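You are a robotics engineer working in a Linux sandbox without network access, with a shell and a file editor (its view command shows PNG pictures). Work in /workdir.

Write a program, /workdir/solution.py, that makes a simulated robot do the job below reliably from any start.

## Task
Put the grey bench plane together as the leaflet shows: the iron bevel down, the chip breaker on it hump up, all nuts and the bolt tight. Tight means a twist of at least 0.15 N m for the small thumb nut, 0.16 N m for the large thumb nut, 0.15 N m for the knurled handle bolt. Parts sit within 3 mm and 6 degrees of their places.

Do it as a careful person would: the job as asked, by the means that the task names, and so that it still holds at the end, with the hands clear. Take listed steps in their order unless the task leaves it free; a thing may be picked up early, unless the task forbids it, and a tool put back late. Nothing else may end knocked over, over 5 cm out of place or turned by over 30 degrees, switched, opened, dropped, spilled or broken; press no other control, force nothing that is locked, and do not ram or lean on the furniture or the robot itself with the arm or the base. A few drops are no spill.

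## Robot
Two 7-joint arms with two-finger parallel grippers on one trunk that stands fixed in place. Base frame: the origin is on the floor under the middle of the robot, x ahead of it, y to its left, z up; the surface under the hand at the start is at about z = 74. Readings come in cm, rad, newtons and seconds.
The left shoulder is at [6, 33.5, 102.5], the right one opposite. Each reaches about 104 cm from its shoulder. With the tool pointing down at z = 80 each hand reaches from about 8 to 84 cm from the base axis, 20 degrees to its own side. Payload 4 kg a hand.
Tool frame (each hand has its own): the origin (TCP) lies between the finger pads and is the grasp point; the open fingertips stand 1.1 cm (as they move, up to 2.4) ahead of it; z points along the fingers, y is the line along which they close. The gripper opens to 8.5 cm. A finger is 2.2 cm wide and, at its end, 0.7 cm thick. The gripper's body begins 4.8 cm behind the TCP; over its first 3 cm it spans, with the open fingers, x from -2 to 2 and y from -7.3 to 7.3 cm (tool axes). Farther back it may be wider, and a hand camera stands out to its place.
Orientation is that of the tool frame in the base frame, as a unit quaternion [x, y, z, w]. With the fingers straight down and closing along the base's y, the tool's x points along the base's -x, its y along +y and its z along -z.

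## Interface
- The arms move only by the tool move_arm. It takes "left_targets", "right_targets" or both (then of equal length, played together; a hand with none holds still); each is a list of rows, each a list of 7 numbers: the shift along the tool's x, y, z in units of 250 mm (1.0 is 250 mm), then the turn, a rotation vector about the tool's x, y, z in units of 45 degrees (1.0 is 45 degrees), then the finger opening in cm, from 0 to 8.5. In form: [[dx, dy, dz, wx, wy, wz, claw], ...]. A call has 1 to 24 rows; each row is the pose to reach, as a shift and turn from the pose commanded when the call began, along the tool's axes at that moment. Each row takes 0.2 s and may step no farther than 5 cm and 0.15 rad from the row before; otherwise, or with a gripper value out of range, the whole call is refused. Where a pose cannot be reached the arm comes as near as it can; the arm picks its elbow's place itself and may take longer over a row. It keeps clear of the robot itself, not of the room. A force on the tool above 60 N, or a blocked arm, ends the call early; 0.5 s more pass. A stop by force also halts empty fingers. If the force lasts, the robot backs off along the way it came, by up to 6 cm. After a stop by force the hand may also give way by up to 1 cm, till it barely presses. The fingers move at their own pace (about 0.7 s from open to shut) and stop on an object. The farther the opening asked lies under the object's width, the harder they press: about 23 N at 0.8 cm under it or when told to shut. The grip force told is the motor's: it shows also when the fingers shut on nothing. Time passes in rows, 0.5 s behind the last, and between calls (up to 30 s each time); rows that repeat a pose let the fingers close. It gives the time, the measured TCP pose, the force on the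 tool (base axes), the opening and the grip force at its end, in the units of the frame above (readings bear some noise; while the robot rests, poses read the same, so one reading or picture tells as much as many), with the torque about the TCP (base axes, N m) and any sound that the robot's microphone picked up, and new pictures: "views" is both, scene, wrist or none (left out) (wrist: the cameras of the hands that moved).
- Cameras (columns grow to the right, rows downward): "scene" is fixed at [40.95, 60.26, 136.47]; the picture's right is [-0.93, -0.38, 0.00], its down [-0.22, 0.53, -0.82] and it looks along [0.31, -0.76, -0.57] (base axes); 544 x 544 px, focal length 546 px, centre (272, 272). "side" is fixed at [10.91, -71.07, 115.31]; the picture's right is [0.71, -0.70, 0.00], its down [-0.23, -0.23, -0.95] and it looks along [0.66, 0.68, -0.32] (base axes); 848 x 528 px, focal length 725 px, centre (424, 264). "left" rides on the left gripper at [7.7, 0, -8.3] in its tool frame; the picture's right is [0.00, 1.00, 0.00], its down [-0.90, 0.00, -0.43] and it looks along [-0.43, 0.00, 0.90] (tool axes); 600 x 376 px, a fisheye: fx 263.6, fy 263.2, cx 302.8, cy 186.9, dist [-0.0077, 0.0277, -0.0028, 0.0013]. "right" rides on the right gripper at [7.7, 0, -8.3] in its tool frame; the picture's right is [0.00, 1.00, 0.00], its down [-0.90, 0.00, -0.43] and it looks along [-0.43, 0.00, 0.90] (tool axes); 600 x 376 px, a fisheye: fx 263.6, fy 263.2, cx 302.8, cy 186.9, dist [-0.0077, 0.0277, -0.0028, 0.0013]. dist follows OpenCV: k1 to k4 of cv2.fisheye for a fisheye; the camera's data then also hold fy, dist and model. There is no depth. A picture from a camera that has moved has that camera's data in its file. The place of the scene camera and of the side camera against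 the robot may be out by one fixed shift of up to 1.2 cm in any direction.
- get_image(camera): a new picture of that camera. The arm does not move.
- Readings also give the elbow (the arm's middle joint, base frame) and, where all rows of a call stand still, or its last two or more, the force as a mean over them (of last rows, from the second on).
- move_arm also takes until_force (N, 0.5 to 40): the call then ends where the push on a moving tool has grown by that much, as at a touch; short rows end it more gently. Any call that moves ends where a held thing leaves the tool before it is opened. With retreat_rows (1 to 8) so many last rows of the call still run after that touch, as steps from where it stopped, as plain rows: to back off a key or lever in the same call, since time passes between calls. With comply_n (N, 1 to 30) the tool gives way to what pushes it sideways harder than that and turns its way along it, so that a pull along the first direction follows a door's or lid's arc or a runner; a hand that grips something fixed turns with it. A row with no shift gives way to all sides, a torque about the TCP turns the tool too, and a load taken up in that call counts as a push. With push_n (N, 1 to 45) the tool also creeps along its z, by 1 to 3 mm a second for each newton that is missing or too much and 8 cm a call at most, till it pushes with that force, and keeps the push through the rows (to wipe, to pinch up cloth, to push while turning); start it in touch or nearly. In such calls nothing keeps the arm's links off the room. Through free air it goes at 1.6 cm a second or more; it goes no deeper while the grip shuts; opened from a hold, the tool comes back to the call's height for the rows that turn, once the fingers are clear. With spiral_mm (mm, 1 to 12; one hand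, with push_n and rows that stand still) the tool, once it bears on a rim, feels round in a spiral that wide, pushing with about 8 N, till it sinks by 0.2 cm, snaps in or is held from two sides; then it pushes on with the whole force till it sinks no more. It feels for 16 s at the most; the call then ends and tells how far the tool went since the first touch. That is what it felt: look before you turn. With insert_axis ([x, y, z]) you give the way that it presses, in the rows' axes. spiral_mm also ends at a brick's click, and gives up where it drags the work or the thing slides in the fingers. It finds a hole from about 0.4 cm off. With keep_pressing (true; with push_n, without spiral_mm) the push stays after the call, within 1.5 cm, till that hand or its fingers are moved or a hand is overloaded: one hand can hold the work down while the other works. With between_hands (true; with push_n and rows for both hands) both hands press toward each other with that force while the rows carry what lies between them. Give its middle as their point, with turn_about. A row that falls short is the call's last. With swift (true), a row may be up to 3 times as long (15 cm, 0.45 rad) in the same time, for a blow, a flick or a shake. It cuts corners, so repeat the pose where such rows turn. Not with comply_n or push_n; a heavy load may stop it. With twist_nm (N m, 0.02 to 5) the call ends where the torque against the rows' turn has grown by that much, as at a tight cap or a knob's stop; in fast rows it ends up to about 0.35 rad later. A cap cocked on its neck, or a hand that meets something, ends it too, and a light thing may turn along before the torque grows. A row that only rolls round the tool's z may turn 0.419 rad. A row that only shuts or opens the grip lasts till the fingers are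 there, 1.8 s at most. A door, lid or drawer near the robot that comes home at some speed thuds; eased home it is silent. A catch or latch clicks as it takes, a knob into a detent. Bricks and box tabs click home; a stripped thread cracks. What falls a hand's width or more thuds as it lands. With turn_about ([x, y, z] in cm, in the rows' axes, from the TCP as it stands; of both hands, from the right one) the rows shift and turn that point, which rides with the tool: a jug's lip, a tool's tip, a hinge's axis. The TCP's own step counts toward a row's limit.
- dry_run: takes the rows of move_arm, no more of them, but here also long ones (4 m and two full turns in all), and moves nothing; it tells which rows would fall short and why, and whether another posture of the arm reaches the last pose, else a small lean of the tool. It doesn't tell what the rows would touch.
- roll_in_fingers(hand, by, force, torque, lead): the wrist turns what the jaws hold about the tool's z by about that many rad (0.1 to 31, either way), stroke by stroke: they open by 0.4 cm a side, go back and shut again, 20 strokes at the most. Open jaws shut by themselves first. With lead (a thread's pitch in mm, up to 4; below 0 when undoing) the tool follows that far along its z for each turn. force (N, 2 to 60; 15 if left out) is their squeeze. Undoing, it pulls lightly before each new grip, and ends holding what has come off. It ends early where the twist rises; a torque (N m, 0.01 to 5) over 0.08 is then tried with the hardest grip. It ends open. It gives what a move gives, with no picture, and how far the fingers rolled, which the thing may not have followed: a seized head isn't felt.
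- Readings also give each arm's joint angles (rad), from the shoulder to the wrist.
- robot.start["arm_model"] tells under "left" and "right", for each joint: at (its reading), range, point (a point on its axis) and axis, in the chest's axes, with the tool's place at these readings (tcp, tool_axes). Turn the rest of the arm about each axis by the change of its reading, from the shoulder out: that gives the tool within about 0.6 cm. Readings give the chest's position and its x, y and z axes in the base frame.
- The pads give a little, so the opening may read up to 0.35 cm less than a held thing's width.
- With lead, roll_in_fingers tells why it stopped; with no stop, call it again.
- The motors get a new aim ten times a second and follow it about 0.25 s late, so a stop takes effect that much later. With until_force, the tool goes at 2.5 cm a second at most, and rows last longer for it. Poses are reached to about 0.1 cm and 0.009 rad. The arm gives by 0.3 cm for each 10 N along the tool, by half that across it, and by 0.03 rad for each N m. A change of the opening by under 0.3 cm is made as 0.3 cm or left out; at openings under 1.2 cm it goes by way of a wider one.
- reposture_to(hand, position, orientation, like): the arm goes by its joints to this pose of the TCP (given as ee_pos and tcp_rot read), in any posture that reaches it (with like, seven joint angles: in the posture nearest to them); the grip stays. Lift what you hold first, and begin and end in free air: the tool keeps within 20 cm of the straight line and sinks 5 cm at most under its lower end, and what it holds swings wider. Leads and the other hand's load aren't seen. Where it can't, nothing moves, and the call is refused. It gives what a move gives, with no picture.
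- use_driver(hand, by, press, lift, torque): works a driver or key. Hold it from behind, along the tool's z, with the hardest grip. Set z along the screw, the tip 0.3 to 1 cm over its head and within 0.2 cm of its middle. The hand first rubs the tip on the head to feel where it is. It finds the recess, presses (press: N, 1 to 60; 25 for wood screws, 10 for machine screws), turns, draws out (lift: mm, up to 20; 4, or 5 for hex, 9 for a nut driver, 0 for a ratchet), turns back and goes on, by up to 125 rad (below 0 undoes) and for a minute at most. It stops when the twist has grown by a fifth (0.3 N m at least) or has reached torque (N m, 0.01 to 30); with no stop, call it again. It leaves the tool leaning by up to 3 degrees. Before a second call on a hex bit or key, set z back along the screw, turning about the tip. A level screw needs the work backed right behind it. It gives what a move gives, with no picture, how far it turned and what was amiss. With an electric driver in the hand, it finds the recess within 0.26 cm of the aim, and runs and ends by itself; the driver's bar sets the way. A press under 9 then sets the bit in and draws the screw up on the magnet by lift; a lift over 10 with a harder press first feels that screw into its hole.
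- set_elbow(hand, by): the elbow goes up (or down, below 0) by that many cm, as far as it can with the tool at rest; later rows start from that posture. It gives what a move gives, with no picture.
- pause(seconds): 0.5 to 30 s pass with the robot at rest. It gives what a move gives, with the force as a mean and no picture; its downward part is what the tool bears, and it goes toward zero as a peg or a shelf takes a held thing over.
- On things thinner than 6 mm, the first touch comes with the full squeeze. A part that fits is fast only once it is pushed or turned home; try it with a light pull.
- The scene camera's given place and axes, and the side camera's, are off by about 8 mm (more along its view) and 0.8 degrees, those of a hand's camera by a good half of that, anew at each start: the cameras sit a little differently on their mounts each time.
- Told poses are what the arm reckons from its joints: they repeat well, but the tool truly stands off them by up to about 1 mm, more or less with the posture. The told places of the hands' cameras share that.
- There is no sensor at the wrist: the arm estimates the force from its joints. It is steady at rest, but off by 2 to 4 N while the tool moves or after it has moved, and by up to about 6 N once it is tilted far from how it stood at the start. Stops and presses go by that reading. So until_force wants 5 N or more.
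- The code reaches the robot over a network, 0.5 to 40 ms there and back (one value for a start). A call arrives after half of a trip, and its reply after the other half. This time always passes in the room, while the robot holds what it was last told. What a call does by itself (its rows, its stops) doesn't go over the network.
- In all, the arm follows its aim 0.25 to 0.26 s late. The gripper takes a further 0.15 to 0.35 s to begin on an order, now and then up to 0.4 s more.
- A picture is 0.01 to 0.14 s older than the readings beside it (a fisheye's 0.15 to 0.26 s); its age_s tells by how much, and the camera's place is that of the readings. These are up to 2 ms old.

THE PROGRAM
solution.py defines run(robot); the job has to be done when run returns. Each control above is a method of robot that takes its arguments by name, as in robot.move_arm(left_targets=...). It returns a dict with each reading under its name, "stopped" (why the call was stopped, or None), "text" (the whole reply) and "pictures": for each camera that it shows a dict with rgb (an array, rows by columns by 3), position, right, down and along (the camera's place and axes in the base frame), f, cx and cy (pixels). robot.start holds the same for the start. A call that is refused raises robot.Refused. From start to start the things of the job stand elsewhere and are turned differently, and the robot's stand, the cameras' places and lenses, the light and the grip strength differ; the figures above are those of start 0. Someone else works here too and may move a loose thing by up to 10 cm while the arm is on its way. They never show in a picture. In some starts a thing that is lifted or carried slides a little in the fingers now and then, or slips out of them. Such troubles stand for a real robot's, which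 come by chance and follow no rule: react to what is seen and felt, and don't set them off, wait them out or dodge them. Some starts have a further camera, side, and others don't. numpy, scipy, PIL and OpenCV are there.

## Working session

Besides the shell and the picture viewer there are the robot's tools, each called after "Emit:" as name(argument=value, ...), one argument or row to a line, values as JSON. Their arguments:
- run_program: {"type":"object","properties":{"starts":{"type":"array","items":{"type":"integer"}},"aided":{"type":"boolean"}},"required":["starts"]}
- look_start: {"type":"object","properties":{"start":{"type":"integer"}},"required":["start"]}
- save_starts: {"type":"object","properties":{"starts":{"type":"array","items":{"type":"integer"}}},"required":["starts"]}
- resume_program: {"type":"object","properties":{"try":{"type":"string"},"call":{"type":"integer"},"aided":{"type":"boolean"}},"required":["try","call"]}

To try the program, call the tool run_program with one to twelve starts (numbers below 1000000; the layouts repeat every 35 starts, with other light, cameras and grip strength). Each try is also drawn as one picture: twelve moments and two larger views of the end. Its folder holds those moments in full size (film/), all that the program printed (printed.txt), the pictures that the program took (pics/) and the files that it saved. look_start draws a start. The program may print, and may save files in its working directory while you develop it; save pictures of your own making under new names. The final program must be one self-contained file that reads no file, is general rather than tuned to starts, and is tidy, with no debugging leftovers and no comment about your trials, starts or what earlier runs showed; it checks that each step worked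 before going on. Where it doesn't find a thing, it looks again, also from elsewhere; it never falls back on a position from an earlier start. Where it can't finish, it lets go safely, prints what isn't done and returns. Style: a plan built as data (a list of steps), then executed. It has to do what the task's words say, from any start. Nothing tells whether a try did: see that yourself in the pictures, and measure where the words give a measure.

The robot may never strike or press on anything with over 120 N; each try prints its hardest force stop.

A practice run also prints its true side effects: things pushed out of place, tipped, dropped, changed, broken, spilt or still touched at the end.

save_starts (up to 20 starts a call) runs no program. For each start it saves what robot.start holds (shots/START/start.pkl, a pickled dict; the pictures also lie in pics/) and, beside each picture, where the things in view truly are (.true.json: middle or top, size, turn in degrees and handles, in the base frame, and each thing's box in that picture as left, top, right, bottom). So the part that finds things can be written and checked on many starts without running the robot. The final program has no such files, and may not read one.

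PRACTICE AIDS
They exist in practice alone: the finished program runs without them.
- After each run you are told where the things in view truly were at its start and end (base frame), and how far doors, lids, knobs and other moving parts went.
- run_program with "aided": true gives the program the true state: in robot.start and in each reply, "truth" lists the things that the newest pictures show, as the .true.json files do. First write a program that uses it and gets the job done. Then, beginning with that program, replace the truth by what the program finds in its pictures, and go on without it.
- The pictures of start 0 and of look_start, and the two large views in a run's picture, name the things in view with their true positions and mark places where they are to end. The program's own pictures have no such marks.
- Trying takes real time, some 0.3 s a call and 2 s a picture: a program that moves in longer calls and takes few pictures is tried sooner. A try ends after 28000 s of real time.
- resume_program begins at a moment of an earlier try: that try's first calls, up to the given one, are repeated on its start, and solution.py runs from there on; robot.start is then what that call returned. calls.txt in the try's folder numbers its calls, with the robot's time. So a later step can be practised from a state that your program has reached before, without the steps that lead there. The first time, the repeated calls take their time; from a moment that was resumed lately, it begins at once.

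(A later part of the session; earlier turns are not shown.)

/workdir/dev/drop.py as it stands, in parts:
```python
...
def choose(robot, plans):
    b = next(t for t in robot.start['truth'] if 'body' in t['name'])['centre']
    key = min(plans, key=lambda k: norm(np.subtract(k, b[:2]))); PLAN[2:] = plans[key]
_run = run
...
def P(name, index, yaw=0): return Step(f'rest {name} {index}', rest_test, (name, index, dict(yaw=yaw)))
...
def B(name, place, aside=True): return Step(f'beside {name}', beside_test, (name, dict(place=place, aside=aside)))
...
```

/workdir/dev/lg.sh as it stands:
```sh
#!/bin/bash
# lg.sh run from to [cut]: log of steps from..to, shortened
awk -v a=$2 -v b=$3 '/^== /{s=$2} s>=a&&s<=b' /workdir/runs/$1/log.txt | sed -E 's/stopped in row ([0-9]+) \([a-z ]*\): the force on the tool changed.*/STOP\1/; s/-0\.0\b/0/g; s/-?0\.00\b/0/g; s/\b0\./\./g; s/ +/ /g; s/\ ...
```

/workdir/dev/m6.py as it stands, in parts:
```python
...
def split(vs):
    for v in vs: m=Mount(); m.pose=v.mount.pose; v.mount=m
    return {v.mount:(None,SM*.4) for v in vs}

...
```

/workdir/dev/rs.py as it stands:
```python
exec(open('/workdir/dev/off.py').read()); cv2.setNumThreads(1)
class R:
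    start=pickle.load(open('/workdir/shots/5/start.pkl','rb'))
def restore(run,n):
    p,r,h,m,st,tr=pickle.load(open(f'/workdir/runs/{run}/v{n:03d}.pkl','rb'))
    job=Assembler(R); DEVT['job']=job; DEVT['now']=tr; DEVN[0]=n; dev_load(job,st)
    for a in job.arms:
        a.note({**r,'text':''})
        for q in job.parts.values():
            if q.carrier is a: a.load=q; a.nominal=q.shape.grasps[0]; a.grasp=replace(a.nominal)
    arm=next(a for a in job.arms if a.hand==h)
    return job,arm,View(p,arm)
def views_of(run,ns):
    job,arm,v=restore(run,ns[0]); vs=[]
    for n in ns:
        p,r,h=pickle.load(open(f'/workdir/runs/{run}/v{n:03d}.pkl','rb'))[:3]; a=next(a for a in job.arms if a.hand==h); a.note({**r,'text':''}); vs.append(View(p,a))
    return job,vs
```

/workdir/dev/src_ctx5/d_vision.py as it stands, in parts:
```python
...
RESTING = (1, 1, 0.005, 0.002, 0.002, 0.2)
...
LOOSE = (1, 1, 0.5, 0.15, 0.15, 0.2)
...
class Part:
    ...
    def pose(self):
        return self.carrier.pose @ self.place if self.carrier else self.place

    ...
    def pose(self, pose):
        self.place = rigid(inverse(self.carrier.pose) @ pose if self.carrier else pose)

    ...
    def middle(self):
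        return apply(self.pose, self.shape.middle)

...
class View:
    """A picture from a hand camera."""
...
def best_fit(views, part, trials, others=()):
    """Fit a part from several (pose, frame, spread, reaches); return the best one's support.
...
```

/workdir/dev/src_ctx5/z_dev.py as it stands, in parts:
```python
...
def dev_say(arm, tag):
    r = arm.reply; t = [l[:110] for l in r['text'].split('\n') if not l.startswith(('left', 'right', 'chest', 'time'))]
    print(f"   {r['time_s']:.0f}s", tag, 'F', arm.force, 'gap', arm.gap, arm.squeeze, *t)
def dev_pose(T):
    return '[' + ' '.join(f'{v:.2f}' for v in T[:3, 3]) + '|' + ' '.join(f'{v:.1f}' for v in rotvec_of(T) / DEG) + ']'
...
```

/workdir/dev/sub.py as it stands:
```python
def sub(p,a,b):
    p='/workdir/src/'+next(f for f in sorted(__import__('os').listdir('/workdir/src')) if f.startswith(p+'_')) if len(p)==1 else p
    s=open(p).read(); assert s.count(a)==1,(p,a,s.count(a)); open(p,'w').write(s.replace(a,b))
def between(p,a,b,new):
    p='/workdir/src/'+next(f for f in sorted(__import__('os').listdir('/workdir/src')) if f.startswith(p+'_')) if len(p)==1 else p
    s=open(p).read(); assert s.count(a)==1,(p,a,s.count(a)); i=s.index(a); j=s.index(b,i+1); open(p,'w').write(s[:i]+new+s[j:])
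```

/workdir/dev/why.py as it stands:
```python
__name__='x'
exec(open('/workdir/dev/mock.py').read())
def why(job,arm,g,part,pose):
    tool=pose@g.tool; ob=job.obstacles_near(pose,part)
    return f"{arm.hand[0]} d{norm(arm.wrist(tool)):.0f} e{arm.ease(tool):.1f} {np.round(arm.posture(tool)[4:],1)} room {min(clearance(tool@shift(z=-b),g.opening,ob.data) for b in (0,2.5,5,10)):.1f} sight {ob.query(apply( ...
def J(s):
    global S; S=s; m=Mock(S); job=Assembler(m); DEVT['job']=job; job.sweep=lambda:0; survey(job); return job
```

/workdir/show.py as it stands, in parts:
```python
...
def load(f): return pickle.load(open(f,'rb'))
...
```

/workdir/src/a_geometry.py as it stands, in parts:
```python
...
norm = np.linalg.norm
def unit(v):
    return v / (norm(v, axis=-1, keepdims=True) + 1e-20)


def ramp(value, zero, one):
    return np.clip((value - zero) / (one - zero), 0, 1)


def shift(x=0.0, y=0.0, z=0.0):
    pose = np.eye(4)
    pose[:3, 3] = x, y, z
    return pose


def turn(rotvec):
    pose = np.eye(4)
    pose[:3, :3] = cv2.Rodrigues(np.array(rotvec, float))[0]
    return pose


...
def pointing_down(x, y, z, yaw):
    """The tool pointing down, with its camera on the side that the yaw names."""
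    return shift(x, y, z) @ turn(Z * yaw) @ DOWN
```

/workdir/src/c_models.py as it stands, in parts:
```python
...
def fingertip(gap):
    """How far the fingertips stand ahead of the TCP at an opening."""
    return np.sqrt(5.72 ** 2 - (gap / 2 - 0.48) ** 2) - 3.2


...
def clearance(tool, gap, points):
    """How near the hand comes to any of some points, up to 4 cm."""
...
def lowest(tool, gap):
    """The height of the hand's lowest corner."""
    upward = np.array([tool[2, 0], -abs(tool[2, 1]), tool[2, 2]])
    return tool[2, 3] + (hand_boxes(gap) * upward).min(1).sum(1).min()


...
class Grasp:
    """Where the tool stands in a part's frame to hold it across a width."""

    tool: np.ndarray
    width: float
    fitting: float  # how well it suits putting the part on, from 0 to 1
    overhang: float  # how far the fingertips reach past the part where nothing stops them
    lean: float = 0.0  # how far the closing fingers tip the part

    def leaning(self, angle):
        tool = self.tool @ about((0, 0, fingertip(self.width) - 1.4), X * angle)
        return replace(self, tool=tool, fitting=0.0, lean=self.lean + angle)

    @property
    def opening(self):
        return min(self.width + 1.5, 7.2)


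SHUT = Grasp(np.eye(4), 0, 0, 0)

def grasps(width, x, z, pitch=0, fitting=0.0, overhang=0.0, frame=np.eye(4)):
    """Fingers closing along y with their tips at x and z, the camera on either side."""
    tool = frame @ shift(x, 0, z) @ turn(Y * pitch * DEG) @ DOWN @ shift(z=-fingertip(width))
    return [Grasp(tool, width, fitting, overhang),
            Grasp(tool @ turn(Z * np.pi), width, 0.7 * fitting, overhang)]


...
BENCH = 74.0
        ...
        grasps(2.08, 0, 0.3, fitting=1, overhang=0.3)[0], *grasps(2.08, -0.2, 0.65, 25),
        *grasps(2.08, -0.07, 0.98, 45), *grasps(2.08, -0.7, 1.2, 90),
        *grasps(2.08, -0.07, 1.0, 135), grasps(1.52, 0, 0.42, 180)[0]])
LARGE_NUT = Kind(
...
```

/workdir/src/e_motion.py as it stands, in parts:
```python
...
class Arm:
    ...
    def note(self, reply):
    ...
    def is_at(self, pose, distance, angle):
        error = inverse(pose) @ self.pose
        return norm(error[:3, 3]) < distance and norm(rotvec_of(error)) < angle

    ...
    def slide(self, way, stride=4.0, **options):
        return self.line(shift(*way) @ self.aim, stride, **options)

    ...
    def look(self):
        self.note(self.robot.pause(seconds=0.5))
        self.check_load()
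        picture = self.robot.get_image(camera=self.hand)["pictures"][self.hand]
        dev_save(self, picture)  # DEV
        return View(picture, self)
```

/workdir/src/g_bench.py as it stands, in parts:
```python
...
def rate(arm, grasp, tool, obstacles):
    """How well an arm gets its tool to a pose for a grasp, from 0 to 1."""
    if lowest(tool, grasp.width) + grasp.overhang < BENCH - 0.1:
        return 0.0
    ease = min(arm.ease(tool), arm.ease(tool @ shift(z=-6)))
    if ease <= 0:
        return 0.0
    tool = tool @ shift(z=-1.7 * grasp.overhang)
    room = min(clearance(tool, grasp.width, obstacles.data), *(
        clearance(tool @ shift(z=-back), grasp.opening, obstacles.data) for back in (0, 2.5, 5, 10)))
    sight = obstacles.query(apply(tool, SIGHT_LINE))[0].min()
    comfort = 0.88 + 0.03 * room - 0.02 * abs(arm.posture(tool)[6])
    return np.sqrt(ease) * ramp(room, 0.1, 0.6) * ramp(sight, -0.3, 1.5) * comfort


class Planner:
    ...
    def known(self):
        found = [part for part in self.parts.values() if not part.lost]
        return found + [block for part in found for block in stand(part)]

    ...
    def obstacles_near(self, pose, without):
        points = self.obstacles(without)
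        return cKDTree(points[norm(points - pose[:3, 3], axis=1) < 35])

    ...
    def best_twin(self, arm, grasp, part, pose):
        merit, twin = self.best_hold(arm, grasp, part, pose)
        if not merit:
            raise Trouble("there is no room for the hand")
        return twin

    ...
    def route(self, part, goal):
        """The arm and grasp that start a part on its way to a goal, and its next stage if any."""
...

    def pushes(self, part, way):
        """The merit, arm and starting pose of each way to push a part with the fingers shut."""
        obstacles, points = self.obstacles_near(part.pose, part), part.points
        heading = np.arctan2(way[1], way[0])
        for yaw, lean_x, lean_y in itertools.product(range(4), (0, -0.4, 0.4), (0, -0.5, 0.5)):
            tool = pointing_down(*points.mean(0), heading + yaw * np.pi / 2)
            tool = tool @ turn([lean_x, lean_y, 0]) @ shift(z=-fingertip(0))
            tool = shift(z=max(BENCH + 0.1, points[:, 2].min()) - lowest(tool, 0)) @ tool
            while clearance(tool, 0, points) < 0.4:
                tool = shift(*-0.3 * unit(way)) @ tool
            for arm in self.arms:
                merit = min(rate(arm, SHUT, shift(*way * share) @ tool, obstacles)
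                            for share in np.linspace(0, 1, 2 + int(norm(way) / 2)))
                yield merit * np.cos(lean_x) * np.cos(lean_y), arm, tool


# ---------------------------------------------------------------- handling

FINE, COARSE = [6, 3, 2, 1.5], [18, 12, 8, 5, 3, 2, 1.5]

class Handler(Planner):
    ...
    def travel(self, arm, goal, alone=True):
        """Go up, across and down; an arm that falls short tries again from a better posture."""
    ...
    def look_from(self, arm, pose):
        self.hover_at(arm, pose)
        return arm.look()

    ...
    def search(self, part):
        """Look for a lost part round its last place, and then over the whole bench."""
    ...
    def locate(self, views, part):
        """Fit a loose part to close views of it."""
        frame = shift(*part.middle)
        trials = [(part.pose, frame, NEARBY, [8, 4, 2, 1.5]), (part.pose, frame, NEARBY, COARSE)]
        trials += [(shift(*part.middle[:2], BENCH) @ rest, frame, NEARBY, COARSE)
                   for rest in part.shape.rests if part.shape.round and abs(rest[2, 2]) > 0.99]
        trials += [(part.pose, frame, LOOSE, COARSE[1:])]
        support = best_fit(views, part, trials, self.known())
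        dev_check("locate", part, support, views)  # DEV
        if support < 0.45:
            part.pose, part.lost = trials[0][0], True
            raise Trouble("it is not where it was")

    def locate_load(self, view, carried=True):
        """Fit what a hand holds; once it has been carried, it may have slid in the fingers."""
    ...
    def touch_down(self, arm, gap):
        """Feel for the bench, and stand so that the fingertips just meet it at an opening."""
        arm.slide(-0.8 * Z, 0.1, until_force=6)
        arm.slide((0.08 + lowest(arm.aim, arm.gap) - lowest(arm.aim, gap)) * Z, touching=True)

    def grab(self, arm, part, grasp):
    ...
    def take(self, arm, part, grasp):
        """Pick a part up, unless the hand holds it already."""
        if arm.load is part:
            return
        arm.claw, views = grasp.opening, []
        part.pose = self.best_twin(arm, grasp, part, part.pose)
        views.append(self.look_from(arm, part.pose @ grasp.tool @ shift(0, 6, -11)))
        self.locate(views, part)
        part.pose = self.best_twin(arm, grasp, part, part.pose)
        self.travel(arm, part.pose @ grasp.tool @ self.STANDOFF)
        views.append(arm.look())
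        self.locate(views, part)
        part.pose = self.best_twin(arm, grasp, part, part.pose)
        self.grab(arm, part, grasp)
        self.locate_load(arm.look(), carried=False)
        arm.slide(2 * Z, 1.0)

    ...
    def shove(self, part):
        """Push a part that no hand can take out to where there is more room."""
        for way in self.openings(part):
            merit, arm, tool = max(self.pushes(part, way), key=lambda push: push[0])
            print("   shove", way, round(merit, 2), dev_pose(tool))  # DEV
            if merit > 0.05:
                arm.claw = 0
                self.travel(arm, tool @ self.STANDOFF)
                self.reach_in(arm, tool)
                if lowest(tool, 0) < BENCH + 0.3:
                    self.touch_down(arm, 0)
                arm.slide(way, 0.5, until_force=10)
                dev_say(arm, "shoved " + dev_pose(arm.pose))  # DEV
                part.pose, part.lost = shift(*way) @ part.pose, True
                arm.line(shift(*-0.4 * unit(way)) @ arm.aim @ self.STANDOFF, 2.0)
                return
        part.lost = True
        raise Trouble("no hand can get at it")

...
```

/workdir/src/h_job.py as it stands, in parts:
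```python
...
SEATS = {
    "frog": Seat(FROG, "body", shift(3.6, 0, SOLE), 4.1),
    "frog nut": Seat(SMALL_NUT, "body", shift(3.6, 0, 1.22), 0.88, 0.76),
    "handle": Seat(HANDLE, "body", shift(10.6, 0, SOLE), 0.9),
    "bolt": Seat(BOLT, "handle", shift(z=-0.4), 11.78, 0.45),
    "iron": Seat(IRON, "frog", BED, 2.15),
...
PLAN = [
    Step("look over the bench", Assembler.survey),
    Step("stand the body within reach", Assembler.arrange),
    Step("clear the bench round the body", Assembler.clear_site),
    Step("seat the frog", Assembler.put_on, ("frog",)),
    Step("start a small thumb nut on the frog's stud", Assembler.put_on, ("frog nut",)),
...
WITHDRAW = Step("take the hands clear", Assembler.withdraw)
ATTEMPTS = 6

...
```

```bash
cd /workdir && cp -r src dev/src_ctx6 && python3 - <<'E'
exec(open('/workdir/dev/sub.py').read())
sub('c','''    lean: float = 0.0  # how far the closing fingers tip the part
''','''    firmness: float = 1.0  # how much of the part the pads cover, from 0 to 1
    lean: float = 0.0  # how far the closing fingers tip the part
''')
sub('c','''def grasps(width, x, z, pitch=0, fitting=0.0, overhang=0.0, frame=np.eye(4)):''','''def grasps(width, x, z, pitch=0, fitting=0.0, overhang=0.0, firmness=1.0, frame=np.eye(4)):''')
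sub('c','''    return [Grasp(tool, width, fitting, overhang),
            Grasp(tool @ turn(Z * np.pi), width, 0.7 * fitting, overhang)]''','''    return [Grasp(tool, width, fitting, overhang, firmness),
            Grasp(tool @ turn(Z * np.pi), width, 0.7 * fitting, overhang, firmness)]''')
sub('c','''        *grasps(2.08, -0.07, 0.98, 45), *grasps(2.08, -0.7, 1.2, 90),
        *grasps(2.08, -0.07, 1.0, 135), grasps(1.52, 0, 0.42, 180)[0]])''','''        *grasps(2.08, -0.7, 0.95, 45), *grasps(2.08, -0.15, 0.88, 45, firmness=0.6),
        *grasps(2.08, -0.7, 1.2, 90), *grasps(2.08, -0.15, 0.95, 135, firmness=0.6),
        grasps(1.52, 0, 0.42, 180)[0]])''')
sub('g','''    if lowest(tool, grasp.width) + grasp.overhang < BENCH - 0.1:
        return 0.0
    ease = min(arm.ease(tool), arm.ease(tool @ shift(z=-6)))
    if ease <= 0:
        return 0.0
''','''    hold = grasp.firmness * ramp(lowest(tool, grasp.width) + grasp.overhang - BENCH, -0.35, -0.05)
    ease = hold and min(arm.ease(tool), arm.ease(tool @ shift(z=-6)))
    if ease <= 0:
        return 0.0
''')
sub('g','''    return np.sqrt(ease) * ramp(room''','''    return hold * np.sqrt(ease) * ramp(room''')
sub('h','ATTEMPTS = 6','ATTEMPTS = 10')
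sub('g','''        trials += [(part.pose, frame, LOOSE, COARSE[1:])]
        support = best_fit(views, part, trials, self.known())
''','''        trials += [(part.pose, frame, LOOSE, COARSE[1:])]
        trials += [(shift(*part.middle[:2], BENCH) @ twin @ rest, frame, RESTING, COARSE[1:])
                   for rest in part.shape.rests if part.shape.round and abs(rest[2, 2]) < 0.99
                   for twin in part.shape.twins[:24:2]]
        support = best_fit(views, part, trials, self.known())
''')
sub('/workdir/dev/drop.py','''PLAN[2:] = plans[key]''','''PLAN[2:] = plans[key] if norm(np.subtract(key, b[:2])) < 0.3 else PLAN[2:]''')
E
grep -n "v0\?6[0-9]\|v0\?7[0-2]" runs/029_start48/log.txt | cut -c1-170; cat > /tmp/t.py <<'E'
exec(open('/workdir/dev/rs.py').read()); DEV_PICS=False
import re
L=open('/workdir/runs/029_start48/log.txt').read().split('\n')
ns=[(int(m[1]),float(m[2])) for l in L if (m:=re.search(r'v(\d+) frog nut locate s=([\d.]+)',l))]
prev=None
for n,s in ns:
    job,arm,v=restore('029_start48',n); vs=[v]
    if prev==n-1:
        p,r,h=pickle.load(open(f'/workdir/runs/029_start48/v{n-1:03d}.pkl','rb'))[:3]; arm.note({**r,'text':''}); vs=[View(p,arm),v]
    prev=n; t=time.time(); print(n,s,end='')
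    try: job.locate(vs,job.parts['frog nut'])
    except Trouble as e: print(e)
E
OMP_NUM_THREADS=1 python3 /tmp/t.py
```

```text
84:   463s v60 frog nut locate s=0.76 [45.61 -15.43 75.04|16.3 -88.9 16.3] err [-0.03 -0.05 -0.06] tilt 90 yaw -70.0
86:   469s v61 frog nut load 0.07 [-0.02 -0.06 0.03|-0.0 0.1 0.0] s=0.69  err [-0.07 -0.03  0.04] tilt 90 yaw -69.0
92:   515s v65 frog nut locate s=0.53 [41.79 -6.38 74.00|0.0 -0.0 0.0] err [-0.01 -0.08 -0.2 ] tilt 90 yaw 50.0
96:   531s v66 frog nut locate s=0.48 [41.70 -6.56 73.94|1.4 -2.9 -134.9] err [-0.13 -0.23 -0.26] tilt 90 yaw 50.0
97:   534s v67 frog nut locate s=0.48 [41.71 -6.57 73.95|1.4 -2.9 -135.0] err [-0.12 -0.24 -0.26] tilt 90 yaw 50.0
99:   540s v68 frog nut load 0.10 [-0.14 0.02 -0.03|-0.0 -0.1 -0.0] s=0.36  err [-0.3  -0.26 -0.22] tilt 90 yaw 48.0
101:   550s v69 frog nut load 0.05 [-0.05 0.04 0.38|0.1 -1.2 0.0] s=0.37  err [0.46 0.17 0.1 ] tilt 93 yaw -180.0
104:   570s v70 frog nut locate s=0.46 [45.82 -10.91 75.03|9.7 -89.8 -13.9] err [ 0.42 -0.17 -0.07] tilt 90 yaw 178.0
105:   572s v71 frog nut locate s=0.42 [45.66 -10.74 75.03|8.8 -89.9 -14.8] err [ 0.27  0.02 -0.07] tilt 90 yaw 178.0
35 0.81   0s v35 frog nut locate s=0.81 [73.02 -19.48 73.97|0.0 -0.0 45.2] err [ 0.02 -0.08 -0.03] tilt 0 yaw 24.0
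36 0.84   0s v36 frog nut locate s=0.84 [73.01 -19.48 73.97|0.0 0.0 45.4] err [ 0.01 -0.08 -0.03] tilt 0 yaw 24.0
41 0.7   0s v41 frog nut locate s=0.70 [46.57 -15.07 74.00|-0.0 0.0 30.0] err [-0.03  0.03 -0.  ] tilt 0 yaw 10.0
42 0.77   0s v42 frog nut locate s=0.77 [46.58 -15.09 74.00|-0.0 0.0 29.9] err [-0.02  0.01  0.  ] tilt 0 yaw 10.0
47 0.89   0s v47 frog nut locate s=0.89 [48.54 -13.33 73.99|-0.0 0.0 164.9] err [ 0.04 -0.03 -0.01] tilt 0 yaw 4.0
48 0.81   0s v48 frog nut locate s=0.81 [48.54 -13.32 74.00|-0.0 0.0 164.9] err [ 0.04 -0.02  0.  ] tilt 0 yaw 4.0
53 0.82   0s v53 frog nut locate s=0.82 [46.50 -15.02 73.99|0.0 -0.0 -149.9] err [-0.   -0.02 -0.01] tilt 0 yaw -132.0
54 0.86   0s v54 frog nut locate s=0.86 [46.49 -15.01 73.97|0.0 -0.0 -150.1] err [-0.01 -0.01 -0.03] tilt 0 yaw -132.0
59 0.66   0s v59 frog nut locate s=0.66 [45.60 -15.41 75.03|18.4 -88.6 18.4] err [-0.03 -0.07 -0.07] tilt 90 yaw -70.0
60 0.76   0s v60 frog nut locate s=0.76 [45.61 -15.43 75.04|16.3 -88.9 16.3] err [-0.03 -0.05 -0.06] tilt 90 yaw -70.0
65 0.53   0s v65 frog nut locate s=0.53 [41.79 -6.38 74.00|0.0 -0.0 0.0] err [-0.01 -0.08 -0.2 ] tilt 90 yaw 50.0
66 0.48   0s v66 frog nut locate s=0.67 [41.07 -5.83 75.03|29.8 86.4 -29.8] err [-0.02 -0.09 -0.07] tilt 90 yaw 50.0
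67 0.48   0s v67 frog nut locate s=0.64 [41.10 -5.74 75.03|31.2 86.0 -31.2] err [-0.01 -0.02 -0.07] tilt 90 yaw 50.0
70 0.46   0s v70 frog nut locate s=0.55 [44.50 -11.62 75.03|-68.4 69.8 68.4] err [ 0.02 -0.02 -0.07] tilt 90 yaw 178.0
71 0.42   0s v71 frog nut locate s=0.67 [44.40 -11.64 75.03|-67.8 70.2 67.8] err [-0.07 -0.04 -0.07] tilt 90 yaw 178.0
75 0.77   0s v75 frog nut locate s=0.77 [44.67 -11.15 75.06|-71.0 -68.2 -71.0] err [ 0.2   0.45 -0.04] tilt 90 yaw 178.0
76 0.77   0s v76 frog nut locate s=0.77 [44.52 -11.45 75.18|-71.3 -68.0 -71.2] err [0.06 0.15 0.08] tilt 90 yaw 178.0
79 0.65   0s v79 frog nut locate s=0.65 [45.68 -15.42 75.03|90.3 -52.8 90.3] err [-0.08 -0.11 -0.07] tilt 90 yaw 30.0
80 0.74   0s v80 frog nut locate s=0.74 [45.74 -15.48 74.89|89.5 -51.2 91.9] err [-0.01 -0.16 -0.19] tilt 90 yaw 30.0
83 0.59   0s v83 frog nut locate s=0.59 [46.29 -14.75 75.79|46.6 173.9 0.0] 
84 0.64   0s v84 frog nut locate s=0.64 [46.31 -14.75 75.77|46.9 173.8 0.0] 
87 0.81   0s v87 frog nut locate s=0.81 [47.12 -16.04 75.02|-46.2 -81.1 -46.2] err [-0.04 -0.17 -0.08] tilt 90 yaw -149.0
88 0.78   0s v88 frog nut locate s=0.78 [47.13 -16.09 75.00|-46.2 -81.1 -46.2] err [-0.03 -0.21 -0.1 ] tilt 90 yaw -149.0
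91 0.82   0s v91 frog nut locate s=0.82 [44.93 10.80 73.99|-0.0 -0.0 29.9] err [-0.07 -0.   -0.01] tilt 0 yaw 8.0
92 0.79   0s v92 frog nut locate s=0.79 [44.95 10.80 73.98|-0.0 0.0 29.8] err [-0.05  0.   -0.02] tilt 0 yaw 8.0
```

```bash
cd /workdir && python3 - <<'E'
exec(open('/workdir/dev/sub.py').read())
between('g','''        arm.claw, views = grasp.opening, []
''','''        self.grab(arm, part, grasp)
        self.locate_load(arm.look(), carried=False)''','''        arm.claw = grasp.opening
        part.pose = self.best_twin(arm, grasp, part, part.pose)
        views = [self.look_from(arm, part.pose @ grasp.tool @ shift(0, 6, -11))]
        for _ in range(3):
            self.locate(views, part)
            part.pose = self.best_twin(arm, grasp, part, part.pose)
            standoff = part.pose @ grasp.tool @ self.STANDOFF
            if arm.is_at(standoff, 1.5, 0.6):
                break
            self.travel(arm, standoff)
            views.append(arm.look())
''')
between('g','''    def pushes(self, part, way):''','''

# ---------------------------------------------------------------- handling''','''    def pushes(self, part, way):
        """The ways to shift a part with the fingers shut: from behind it or pressing on its top."""
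        obstacles, points = self.obstacles_near(part.pose, part), part.points
        heading = np.arctan2(way[1], way[0])
        for on_top, yaw, lean_x, lean_y in itertools.product(
                (False, True), range(4), (0, -0.4, 0.4), (0, -0.5, 0.5)):
            tool = pointing_down(*points.mean(0), heading + yaw * np.pi / 2)
            tool = tool @ turn([lean_x, lean_y, 0]) @ shift(z=-fingertip(0))
            tool = shift(z=max(BENCH + 0.1, points[:, 2].min()) - lowest(tool, 0)) @ tool
            while clearance(tool, 0, points) < 0.35:
                tool = shift(*0.15 * (Z if on_top else -unit(way))) @ tool
            for arm in self.arms:
                merit = min(rate(arm, SHUT, shift(*way * share) @ tool, obstacles)
                            for share in np.linspace(0, 1, 2 + int(norm(way) / 2)))
                yield merit * np.cos(lean_x) * np.cos(lean_y) / (1 + on_top), arm, tool, on_top
''')
sub('g','merit, arm, tool = max(self.pushes','merit, arm, tool, on_top = max(self.pushes')
sub('g','''print("   shove", way,''','''print("   shove", on_top, way,''')
sub('g','''                if lowest(tool, 0) < BENCH + 0.3:
                    self.touch_down(arm, 0)
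                arm.slide(way, 0.5, until_force=10)
''','''                if on_top:
                    arm.slide(-1.2 * Z, 0.1, until_force=6)
                    dev_say(arm, "on top " + dev_pose(arm.pose))  # DEV
                    arm.slide(-0.2 * Z, touching=True)
                    dev_say(arm, "pressed " + dev_pose(arm.pose))  # DEV
                elif lowest(tool, 0) < BENCH + 0.3:
                    self.touch_down(arm, 0)
                arm.slide(way, 0.5, until_force=14)
''')
E
cat > /tmp/t.py <<'E'
exec(open('/workdir/dev/why.py').read())
for name,pl in [('cap',shift(-3,5.9,0)),('iron',shift(-2,6.1,0)),('ring',shift(-4,-4.8,0)),('frog nut',shift(-4.5,-4.2,0))]:
    job=J(42); p=job.parts[name]; p.pose=job.body.pose@pl; t=time.time()
    print(name, job.route(p,job.body.pose@SEATS[name].on_body) is None)
    try: job.shove(p)
    except Trouble as e: print(e)
    print(time.time()-t)
E
OMP_NUM_THREADS=1 python3 /tmp/t.py 2>&1 | cut -c1-200; dev/lg.sh 029_start46 2 9 150 | grep -n -i "nut" | head -30
```

```text
   route right g0 0.00*0.00 of 0.00 False
cap True
   shove True [ 3.864 -1.035  0.   ] 0.46 [56.60 20.76 77.65|178.5 -23.5 -0.0]
   10s on top [56.60 20.76 76.45|-178.5 23.5 -0.0] F [0. 0. 0.] gap 0.0 0.0 
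   11s pressed [56.60 20.76 76.25|-178.5 23.5 -0.0] F [0. 0. 0.] gap 0.0 0.0 
   13s shoved [60.47 19.73 76.25|-178.5 23.5 -0.0] F [0. 0. 0.] gap 0.0 0.0 
2.777547597885132
   route right g0 0.00*0.00 of 0.00 False
iron True
   shove True [3.182 3.182 0.   ] 0.45 [56.83 17.30 77.20|166.3 -68.9 -0.0]
   11s on top [56.83 17.30 76.00|-166.3 68.9 -0.0] F [0. 0. 0.] gap 0.0 0.0 
   11s pressed [56.83 17.30 75.80|-166.3 68.9 -0.0] F [0. 0. 0.] gap 0.0 0.0 
   14s shoved [60.01 20.49 75.80|-166.3 68.9 -0.0] F [0. 0. 0.] gap 0.0 0.0 
3.3155882358551025
   route left g0 0.14*0.18 of 0.06 False
ring False
   shove False [ 0. 12.  0.] 0.76 [44.71 18.54 76.85|0.0 151.4 0.0]
   21s shoved [44.71 30.54 76.13|0.0 151.4 0.0] F [0. 0. 0.] gap 0.0 0.0 
4.798893690109253
   route right g5 0.10*0.24 of 0.09 ('[48.00 -1.50 74.00|0.0 -0.0 60.0]', False)
frog nut False
   shove False [ 0. 12.  0.] 0.09 [45.28 19.07 76.85|0.0 151.4 0.0]
   21s shoved [45.28 31.07 76.13|0.0 151.4 0.0] F [0. 0. 0.] gap 0.0 0.0 
13.731307029724121
84: 420s v64 knob nut locate s=.29 [46.27 22.72 73.99|0 .0 -165.2] err [-18.43 9.02 -.01] tilt 0 yaw 32.0
```

```bash
cd /workdir && dev/lg.sh 029_start46 0 1 150 | head -30; dev/lg.sh 029_start46 2 99 170 | sed -n '70,140p'
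```

```text
== 0 look over the bench t=0 call=0 real=0
 mounts .8259661 [-.12 .34 -.01|-.2 .2 -.5] [-.25 .42 -.72|-.4 .3 .2]
 mounts .852863 [.02 .37 .17|-.2 0 -.6] [-.20 .34 -.74|-.5 .3 .1]
 find 1.54 .89 [44.46 -16.39 74.00|.0 .0 -89.9]
 find 1.43 .80 [62.31 -6.56 74.00|.0 .0 2.5]
 find 1.71 .93 [64.02 42.61 75.60|0 0 -90.0]
 find 1.58 .81 [45.76 38.45 75.60|.0 .0 -96.1]
 find 1.52 .91 [60.17 -29.04 74.00|.0 0 .2]
 find 1.71 .82 [55.03 40.42 75.60|0 0 -90.1]
 find 1.44 .92 [66.02 -18.50 74.60|.0 0 0]
 find 1.63 .87 [65.83 23.83 74.00|0 .0 1.0]
 find 1.75 .94 [65.35 3.54 74.80|4.4 -179.9 0]
 find 1.68 .88 [64.73 13.71 74.00|0 .0 -.4]
 find 1.55 .87 [46.15 22.73 74.00|.0 .0 -.2]
 mounts .8525585 [-.01 .33 .25|-.2 .0 -.6] [-.18 .34 -.63|-.5 .2 .1]
== 1 stand the body within reach t=111 call=58 real=302
 prospects [55.49 11.96 73.94|0 .1 -90.5] [.98 1. .98 1. .78 .76 .81 1. 1. .7 1.]
 364s lower -.09 [.01 .05 -.09|-.1 .2 .0] F [3. 1.9 2.3] gap 5.07 23.4
 367s v57 body plane s=.86 [55.52 11.93 73.89|0 0 -90.5] err [.02 .03 -.1] tilt 0 yaw -91.0
 367s v57 breaker inspect [-.02 .02 .04|0 .5 .1] s=.79 err [.02 .08 -.05] tilt 45 yaw -90.0
== 8 arm drop t=367 call=221 real=623
== 9 put on cap t=367 call=221 real=623
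 route left g0 .88*.21 of .19 False
 371s v58 cap locate s=.75 [45.79 38.37 75.60|.1 .1 -95.4] err [.07 -.06 .02] tilt 0 yaw -96.0
 374s v59 cap locate s=.75 [45.80 38.38 75.58|.1 .1 -95.6] err [.08 -.05 -.] tilt 0 yaw -96.0
 378s grab F [1. .3 .2] gap 2.54 23.9
 379s v60 cap load .03 [-.03 0 -.03|0 -.4 .0] s=.73 err [.04 -.13 -.08] tilt 0 yaw -96.0
 FORCED DROP at [48.66 22.88 80.02|.1 .1 -91.1]
Trying to put on cap: it slipped out of the fingers.
== 9 put on cap t=384 call=235 real=639
 find 1.78 .90 [47.63 25.75 74.00|.0 .0 -88.4]
 420s v64 knob nut locate s=.29 [46.27 22.72 73.99|0 .0 -165.2] err [-18.43 9.02 -.01] tilt 0 yaw 32.0
 route left g0 .87*.21 of .19 False
 437s v65 cap locate s=.86 [47.73 25.68 74.00|.0 .0 -89.1] err [.03 -.15 .02] tilt 0 yaw -88.0
 439s v66 cap locate s=.83 [47.72 25.67 74.00|.0 .1 -88.8] err [.02 -.16 .02] tilt 0 yaw -88.0
 443s grab F [.2 -1. -.4] gap 2.54 24.4
 444s v67 cap load .03 [.05 -.01 .04|.0 .0 -.1] s=.71 err [.03 -.17 -.07] tilt 0 yaw -88.0
 452s v69 cap load .12 [-.05 .03 .03|.0 -.4 -.1] s=.75 err [-.03 -.04 -.01] tilt 45 yaw -90.0
 452s v69 body plane s=.80 [55.50 11.98 73.92|.0 .1 -90.5] err [. .07 -.07] tilt 0 yaw -91.0
 458s v70 cap load .06 [0 -.03 .03|.0 -.6 -.2] s=.76 err [.04 -.04 .04] tilt 46 yaw -90.0
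 458s v70 body plane s=.81 [55.50 11.98 73.92|.0 .1 -90.5] err [.01 .07 -.07] tilt 0 yaw -91.0
 458s hover [0 .03 .04|.0 .1 .1] F [1.6 .4 -.3] gap 2.54 24.0
 463s lower .05 [-.03 .06 .05|.1 .4 .2] F [2.4 .9 -1.] gap 2.5 23.3 STOP19
 467s v71 body plane s=.69 [55.57 11.97 74.01|0 .0 -90.1] err [.07 .07 .02] tilt 0 yaw -91.0
 467s v71 cap inspect [.04 .04 .19|-.4 .2 -.3] s=.64 err [.08 -.05 .26] tilt 45 yaw -90.0
== 8 arm drop t=467 call=280 real=732
== 11 put on large nut t=467 call=280 real=732
 route left g0 .96*.46 of .45 False
 475s v72 large nut locate s=.81 [65.82 23.73 74.00|0 .0 46.4] err [.02 .03 -.] tilt 0 yaw 136.0
 478s v73 large nut locate s=.86 [65.83 23.71 74.01|0 .0 46.8] err [.03 .01 .01] tilt 0 yaw 136.0
 482s grab F [.4 .4 .5] gap 3.2 23.9
 484s v74 large nut load .01 [.04 0 -.06|0 .3 .0] s=.82 err [.03 -.01 .01] tilt 1 yaw 136.0
 SLID? .87 .13
 494s v76 large nut load .13 [-.18 -.03 .09|-.7 -.2 .0] s=.87 err [-.08 -.01 -.25] tilt 45 yaw 13.0
 494s v76 body plane s=.82 [55.49 11.91 73.92|.0 .1 -90.5] err [-.01 .01 -.07] tilt 0 yaw -91.0
 498s v77 large nut load .03 [-.14 -.04 .09|-.7 -.6 .0] s=.74 err [-.04 . -.24] tilt 45 yaw 13.0
 498s v77 body plane s=.84 [55.50 11.91 73.92|.0 .0 -90.5] err [-. .01 -.07] tilt 0 yaw -91.0
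 498s hover [.01 -.05 -.02|-.5 .6 -.2] F [.9 -.1 .8] gap 3.2 23.9
 501s lower -.13 [-.06 -.05 .62|-.3 0 20.2] F [-.3 3.1 3.3] gap 3.2 24.0
 504s catch None rise .08 [-.08 -.07 .66|-.4 -.1 -20.0] F [4.2 -2.6 -3.9] gap 3.2 24.0
 508s v78 body plane s=.90 [55.53 12.03 73.97|.0 0 -90.4] err [.03 .13 -.02] tilt 0 yaw -91.0
 508s v78 large nut inspect [-.09 -.05 .57|.4 -.5 0] s=.74 err [.07 .01 -.27] tilt 45 yaw -16.0
== 99 take the hands clear t=508 call=312 real=792
The plane is together.
```

```bash
cd /workdir && grep -n "on_top" src/g_bench.py | head && cat > /tmp/x.py <<'E'
PLANS = {(50.7, 17.4): [B('cap', shift(-3, 5.9, 0.3)), B('iron', shift(-2, 6.1, 0.7)), B('ring', shift(-4, -5.0, 0.2)), B('frog nut', shift(-4.5, -4.4, 0.2)), P('frog nut', 1)]}
E
cat dev/drop.py /tmp/x.py > /tmp/extra.py; ./build.sh "" /tmp/extra.py; OMP_NUM_THREADS=1 timeout 200 python3 dev/mock.py 4 & OMP_NUM_THREADS=1 timeout 200 python3 dev/mock.py 22; wait
```

```text
226:        for on_top, yaw, lean_x, lean_y in itertools.product(
232:                tool = shift(*0.15 * (Z if on_top else -unit(way))) @ tool
236:                yield merit * np.cos(lean_x) * np.cos(lean_y) / (1 + on_top), arm, tool, on_top
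472:            merit, arm, tool, on_top = max(self.pushes(part, way), key=lambda push: push[0])
473:            print("   shove", on_top, way, round(merit, 2), dev_pose(tool))  # DEV
478:                if on_top:
2184 solution.py
4  56s sim 826 pics 105 ease 0.0 L0:0.3 L0:0.8 R1:0.7 R0:0.7 L0:0.7 L0:0.5 L0:0.2 L3:0.3> L0:0.6 L0:0.2 R3:0.4> L0:0.9 L0:0.9 arcs [0.9, 2.3, 1.6, 2.3]
22  69s sim 852 pics 109 ease 0.0 L0:1.0 R0:0.3 L3:0.4> L0:0.9 R0:0.7 R0:0.8 L0:0.6 L0:0.4 L0:0.2 L2:0.2> L0:0.5 R0:0.2 R0:0.3 R0:0.8 arcs [0.9, 2.3, 1.4, 2.3]
```

Emit:
run_program(
  starts=[42,57,104,98],
  aided=true,
)

```text
start 42: the program ran to its end; ended at 1117 s after 581 calls; force stops 0; side effects: none; picture: runs/030_start42/film.png
truly, at the start (base frame, cm): grey plane body middle [50.7, 17.4, 77.6], turned -90.0 degrees; plane frog middle [49.5, -11.8, 75.2], turned -90.0 degrees; plane handle middle [76.7, 14.6, 79.7], turned -112.0 degrees; new plane iron middle [69.0, 40.2, 75.7], turned -90.0 degrees; blued chip breaker middle [60.0, 40.1, 75.9], turned -90.0 degrees; brass lever cap middle [50.9, 41.7, 76.0], turned -91.0 degrees; steel knob ring middle [69.1, 19.6, 74.4], turned 72.0 degrees; plane knob middle [57.5, -25.9, 76.6], turned 122.0 degrees; small thumb nut middle [59.3, -2.2, 74.9], turned -20.0 degrees; knurled handle bolt middle [71.0, -18.5, 81.2], turned -90.0 degrees; large thumb nut middle [68.2, 26.7, 74.7], turned 60.0 degrees; small thumb nut middle [66.2, 11.3, 74.9], turned 107.0 degrees; wide chip breaker middle [52.0, -39.0, 75.6], turned -90.0 degrees; narrow chip breaker middle [61.0, -39.0, 75.6], turned -90.0 degrees
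truly, at the end (base frame, cm): grey plane body middle [50.2, 17.5, 77.6], turned -90.0 degrees; plane frog middle [49.5, -11.8, 75.2], turned -90.0 degrees; plane handle middle [76.7, 14.6, 79.7], turned -112.0 degrees; new plane iron middle [63.1, 16.3, 74.1], turned -60.0 degrees; blued chip breaker middle [60.0, 40.1, 75.9], turned -90.0 degrees; brass lever cap middle [68.9, 0.4, 74.4], turned 120.0 degrees; steel knob ring middle [45.0, -21.1, 74.4], turned 28.0 degrees; plane knob middle [57.5, -25.9, 76.6], turned 122.0 degrees; small thumb nut middle [59.3, -2.2, 74.9], turned -20.0 degrees; knurled handle bolt middle [71.0, -18.5, 81.2], turned -90.0 degrees; large thumb nut middle [60.1, 4.4, 74.7], turned -74.0 degrees; small thumb nut middle [46.6, -1.4, 74.9], turned -135.0 degrees; wide chip breaker middle [52.0, -39.0, 75.6], turned -90.0 degrees; narrow chip breaker middle [61.0, -39.0, 75.6], turned -90.0 degrees
Trying to beside cap: it slipped out of the fingers.
Trying RECOVERED cap 424
Trying to beside iron: it slipped out of the fingers.
Trying RECOVERED iron 591
Trying to beside ring: it slipped out of the fingers.
Trying RECOVERED ring 715
Trying to beside frog nut: it slipped out of the fingers.
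Trying to beside frog nut: the arm does not get there.

start 57: the program ran to its end; ended at 1616 s after 798 calls; force stops 0; side effects: none; picture: runs/030_start57/film.png
truly, at the start (base frame, cm): grey plane body middle [63.4, 4.8, 77.6], turned -12.0 degrees; plane frog middle [49.5, -26.8, 75.2], turned -90.0 degrees; plane handle middle [65.0, -8.4, 79.7], turned -117.0 degrees; new plane iron middle [69.0, 25.2, 75.7], turned -90.0 degrees; blued chip breaker middle [60.0, 25.1, 75.9], turned -90.0 degrees; brass lever cap middle [52.9, 25.2, 76.0], turned -91.0 degrees; steel knob ring middle [58.8, -17.5, 74.4], turned -96.0 degrees; plane knob middle [75.8, -43.9, 76.6], turned -121.0 degrees; small thumb nut middle [73.3, -4.4, 74.9], turned -147.0 degrees; knurled handle bolt middle [71.0, -33.5, 81.2], turned -90.0 degrees; large thumb nut middle [77.2, 21.8, 74.7], turned 146.0 degrees; small thumb nut middle [44.5, -2.9, 74.9], turned -111.0 degrees; wide chip breaker middle [52.0, -54.0, 75.6], turned -90.0 degrees; narrow chip breaker middle [61.0, -54.0, 75.6], turned -90.0 degrees
truly, at the end (base frame, cm): grey plane body middle [52.1, 0.7, 77.6], turned -92.0 degrees; plane frog middle [52.1, 1.6, 75.7], turned -93.0 degrees; plane handle middle [51.6, -9.7, 80.2], turned -93.0 degrees; new plane iron middle [52.1, 1.7, 79.9], turned -92.0 degrees; blued chip breaker middle [52.2, 3.4, 78.8], turned -92.0 degrees; brass lever cap middle [52.3, 3.8, 79.0], turned -92.0 degrees; steel knob ring middle [52.6, 13.0, 74.9], turned -39.0 degrees; plane knob middle [52.6, 12.8, 77.9], turned -78.0 degrees; small thumb nut middle [51.9, -2.9, 76.2], turned 79.0 degrees; knurled handle bolt middle [51.6, -9.9, 80.7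], turned -84.0 degrees; large thumb nut middle [52.3, 4.7, 79.8], turned 45.0 degrees; small thumb nut middle [52.6, 12.9, 81.4], turned -95.0 degrees; wide chip breaker middle [52.0, -54.0, 75.6], turned -90.0 degrees; narrow chip breaker middle [61.0, -54.0, 75.6], turned -90.0 degrees
Trying to start the bolt through the handle: the hand met something on its way.
Trying to start the bolt through the handle: the hand met something on its way.
Trying to lay the iron on the frog, bevel down: the arm does not get there.
Trying to lay the lever cap on the chip breaker: the plane is not where it was.
Trying to start the large thumb nut: there is no room for the hand.
Trying to start the large thumb nut: there is no room for the hand.
Trying to start the large thumb nut: there is no room for the hand.
The plane is together.

start 104: the program ran to its end; ended at 915 s after 316 calls; force stops 0; side effects: none; picture: runs/030_start104/film.png
truly, at the start (base frame, cm): grey plane body middle [48.9, 20.1, 77.6], turned -11.0 degrees; plane frog middle [39.5, -11.8, 75.2], turned -90.0 degrees; plane handle middle [44.3, 13.5, 77.6], turned -161.0 degrees; new plane iron middle [59.0, 40.2, 75.7], turned -90.0 degrees; blued chip breaker middle [50.0, 40.1, 75.9], turned -90.0 degrees; brass lever cap middle [42.8, 38.3, 76.0], turned -90.0 degrees; steel knob ring middle [45.4, 5.9, 74.4], turned -82.0 degrees; plane knob middle [75.3, -17.1, 76.6], turned 60.0 degrees; small thumb nut middle [54.7, 0.0, 74.9], turned 7.0 degrees; knurled handle bolt middle [61.0, -18.5, 81.2], turned -90.0 degrees; large thumb nut middle [69.1, 32.7, 74.7], turned -109.0 degrees; small thumb nut middle [67.2, 16.0, 74.9], turned -4.0 degrees; wide chip breaker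 middle [42.0, -39.0, 75.6], turned -90.0 degrees; narrow chip breaker middle [51.0, -39.0, 75.6], turned -90.0 degrees; medium chip breaker middle [60.0, -39.0, 75.6], turned -90.0 degrees; plane leaflet middle [85.4, 18.2, 87.3], turned -96.0 degrees
truly, at the end (base frame, cm): grey plane body middle [61.3, 0.5, 77.6], turned -100.0 degrees; plane frog middle [61.5, 1.4, 75.7], turned -100.0 degrees; plane handle middle [43.3, 12.7, 75.2], turned -151.0 degrees; new plane iron middle [59.0, 40.2, 75.7], turned -90.0 degrees; blued chip breaker middle [50.0, 40.1, 75.9], turned -90.0 degrees; brass lever cap middle [42.8, 38.3, 76.0], turned -90.0 degrees; steel knob ring middle [45.6, 5.6, 74.4], turned -79.0 degrees; plane knob middle [75.3, -17.1, 76.6], turned 60.0 degrees; small thumb nut middle [60.7, -3.1, 76.2], turned 163.0 degrees; knurled handle bolt middle [61.0, -18.5, 81.2], turned -90.0 degrees; large thumb nut middle [69.1, 32.7, 74.7], turned -109.0 degrees; small thumb nut middle [67.2, 16.0, 74.9], turned -4.0 degrees; wide chip breaker middle [42.0, -39.0, 75.6], turned -90.0 degrees; narrow chip breaker middle [51.0, -39.0, 75.6], turned -90.0 degrees; medium chip breaker middle [60.0, -39.0, 75.6], turned -90.0 degrees
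Trying to set the handle on its pins: no hand can get at it.
Trying to set the handle on its pins: no hand can get at it.
Trying to set the handle on its pins: no hand can get at it.
Trying to set the handle on its pins: no hand can get at it.
Trying to set the handle on its pins: no hand can get at it.
Trying to set the handle on its pins: no hand can get at it.
Trying to set the handle on its pins: no hand can get at it.
Trying to set the handle on its pins: no hand can get at it.

start 98: the program ran to its end; ended at 1295 s after 640 calls; force stops 0; side effects: none; picture: runs/030_start98/film.png
truly, at the start (base frame, cm): grey plane body middle [76.7, 12.1, 77.6], turned 88.0 degrees; plane frog middle [49.5, -21.8, 75.2], turned -90.0 degrees; plane handle middle [54.8, -37.6, 79.7], turned -46.0 degrees; new plane iron middle [69.0, 30.2, 75.7], turned -90.0 degrees; blued chip breaker middle [60.7, 30.1, 75.9], turned -90.0 degrees; brass lever cap middle [51.0, 29.7, 76.0], turned -90.0 degrees; steel knob ring middle [54.3, 10.2, 74.4], turned -157.0 degrees; plane knob middle [75.2, -35.9, 76.6], turned 93.0 degrees; small thumb nut middle [72.9, -14.2, 74.9], turned 158.0 degrees; knurled handle bolt middle [71.0, -28.5, 81.2], turned -90.0 degrees; large thumb nut middle [58.2, -1.9, 74.7], turned -46.0 degrees; small thumb nut middle [55.4, -11.4, 74.9], turned -164.0 degrees; wide chip breaker middle [52.0, -49.0, 75.6], turned -90.0 degrees; narrow chip breaker middle [61.0, -49.0, 75.6], turned -90.0 degrees
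truly, at the end (base frame, cm): grey plane body middle [46.1, 2.1, 77.6], turned -94.0 degrees; plane frog middle [46.2, 3.0, 75.7], turned -95.0 degrees; plane handle middle [45.3, -8.3, 80.2], turned -95.0 degrees; new plane iron middle [46.2, 3.1, 79.9], turned -95.0 degrees; blued chip breaker middle [46.3, 4.8, 78.8], turned -95.0 degrees; brass lever cap middle [46.5, 5.2, 79.0], turned -95.0 degrees; steel knob ring middle [47.1, 14.3, 74.9], turned -178.0 degrees; plane knob middle [47.1, 14.3, 77.9], turned -149.0 degrees; small thumb nut middle [45.8, -1.5, 76.2], turned -69.0 degrees; knurled handle bolt middle [45.3, -8.5, 80.7], turned -70.0 degrees; large thumb nut middle [46.5, 6.0, 79.8], turned -160.0 degrees; small thumb nut middle [47.1, 14.3, 81.4], turned 60.0 degrees; wide chip breaker middle [52.0, -49.0, 75.6], turned -90.0 degrees; narrow chip breaker middle [61.0, -49.0, 75.6], turned -90.0 degrees
The plane is together.
```

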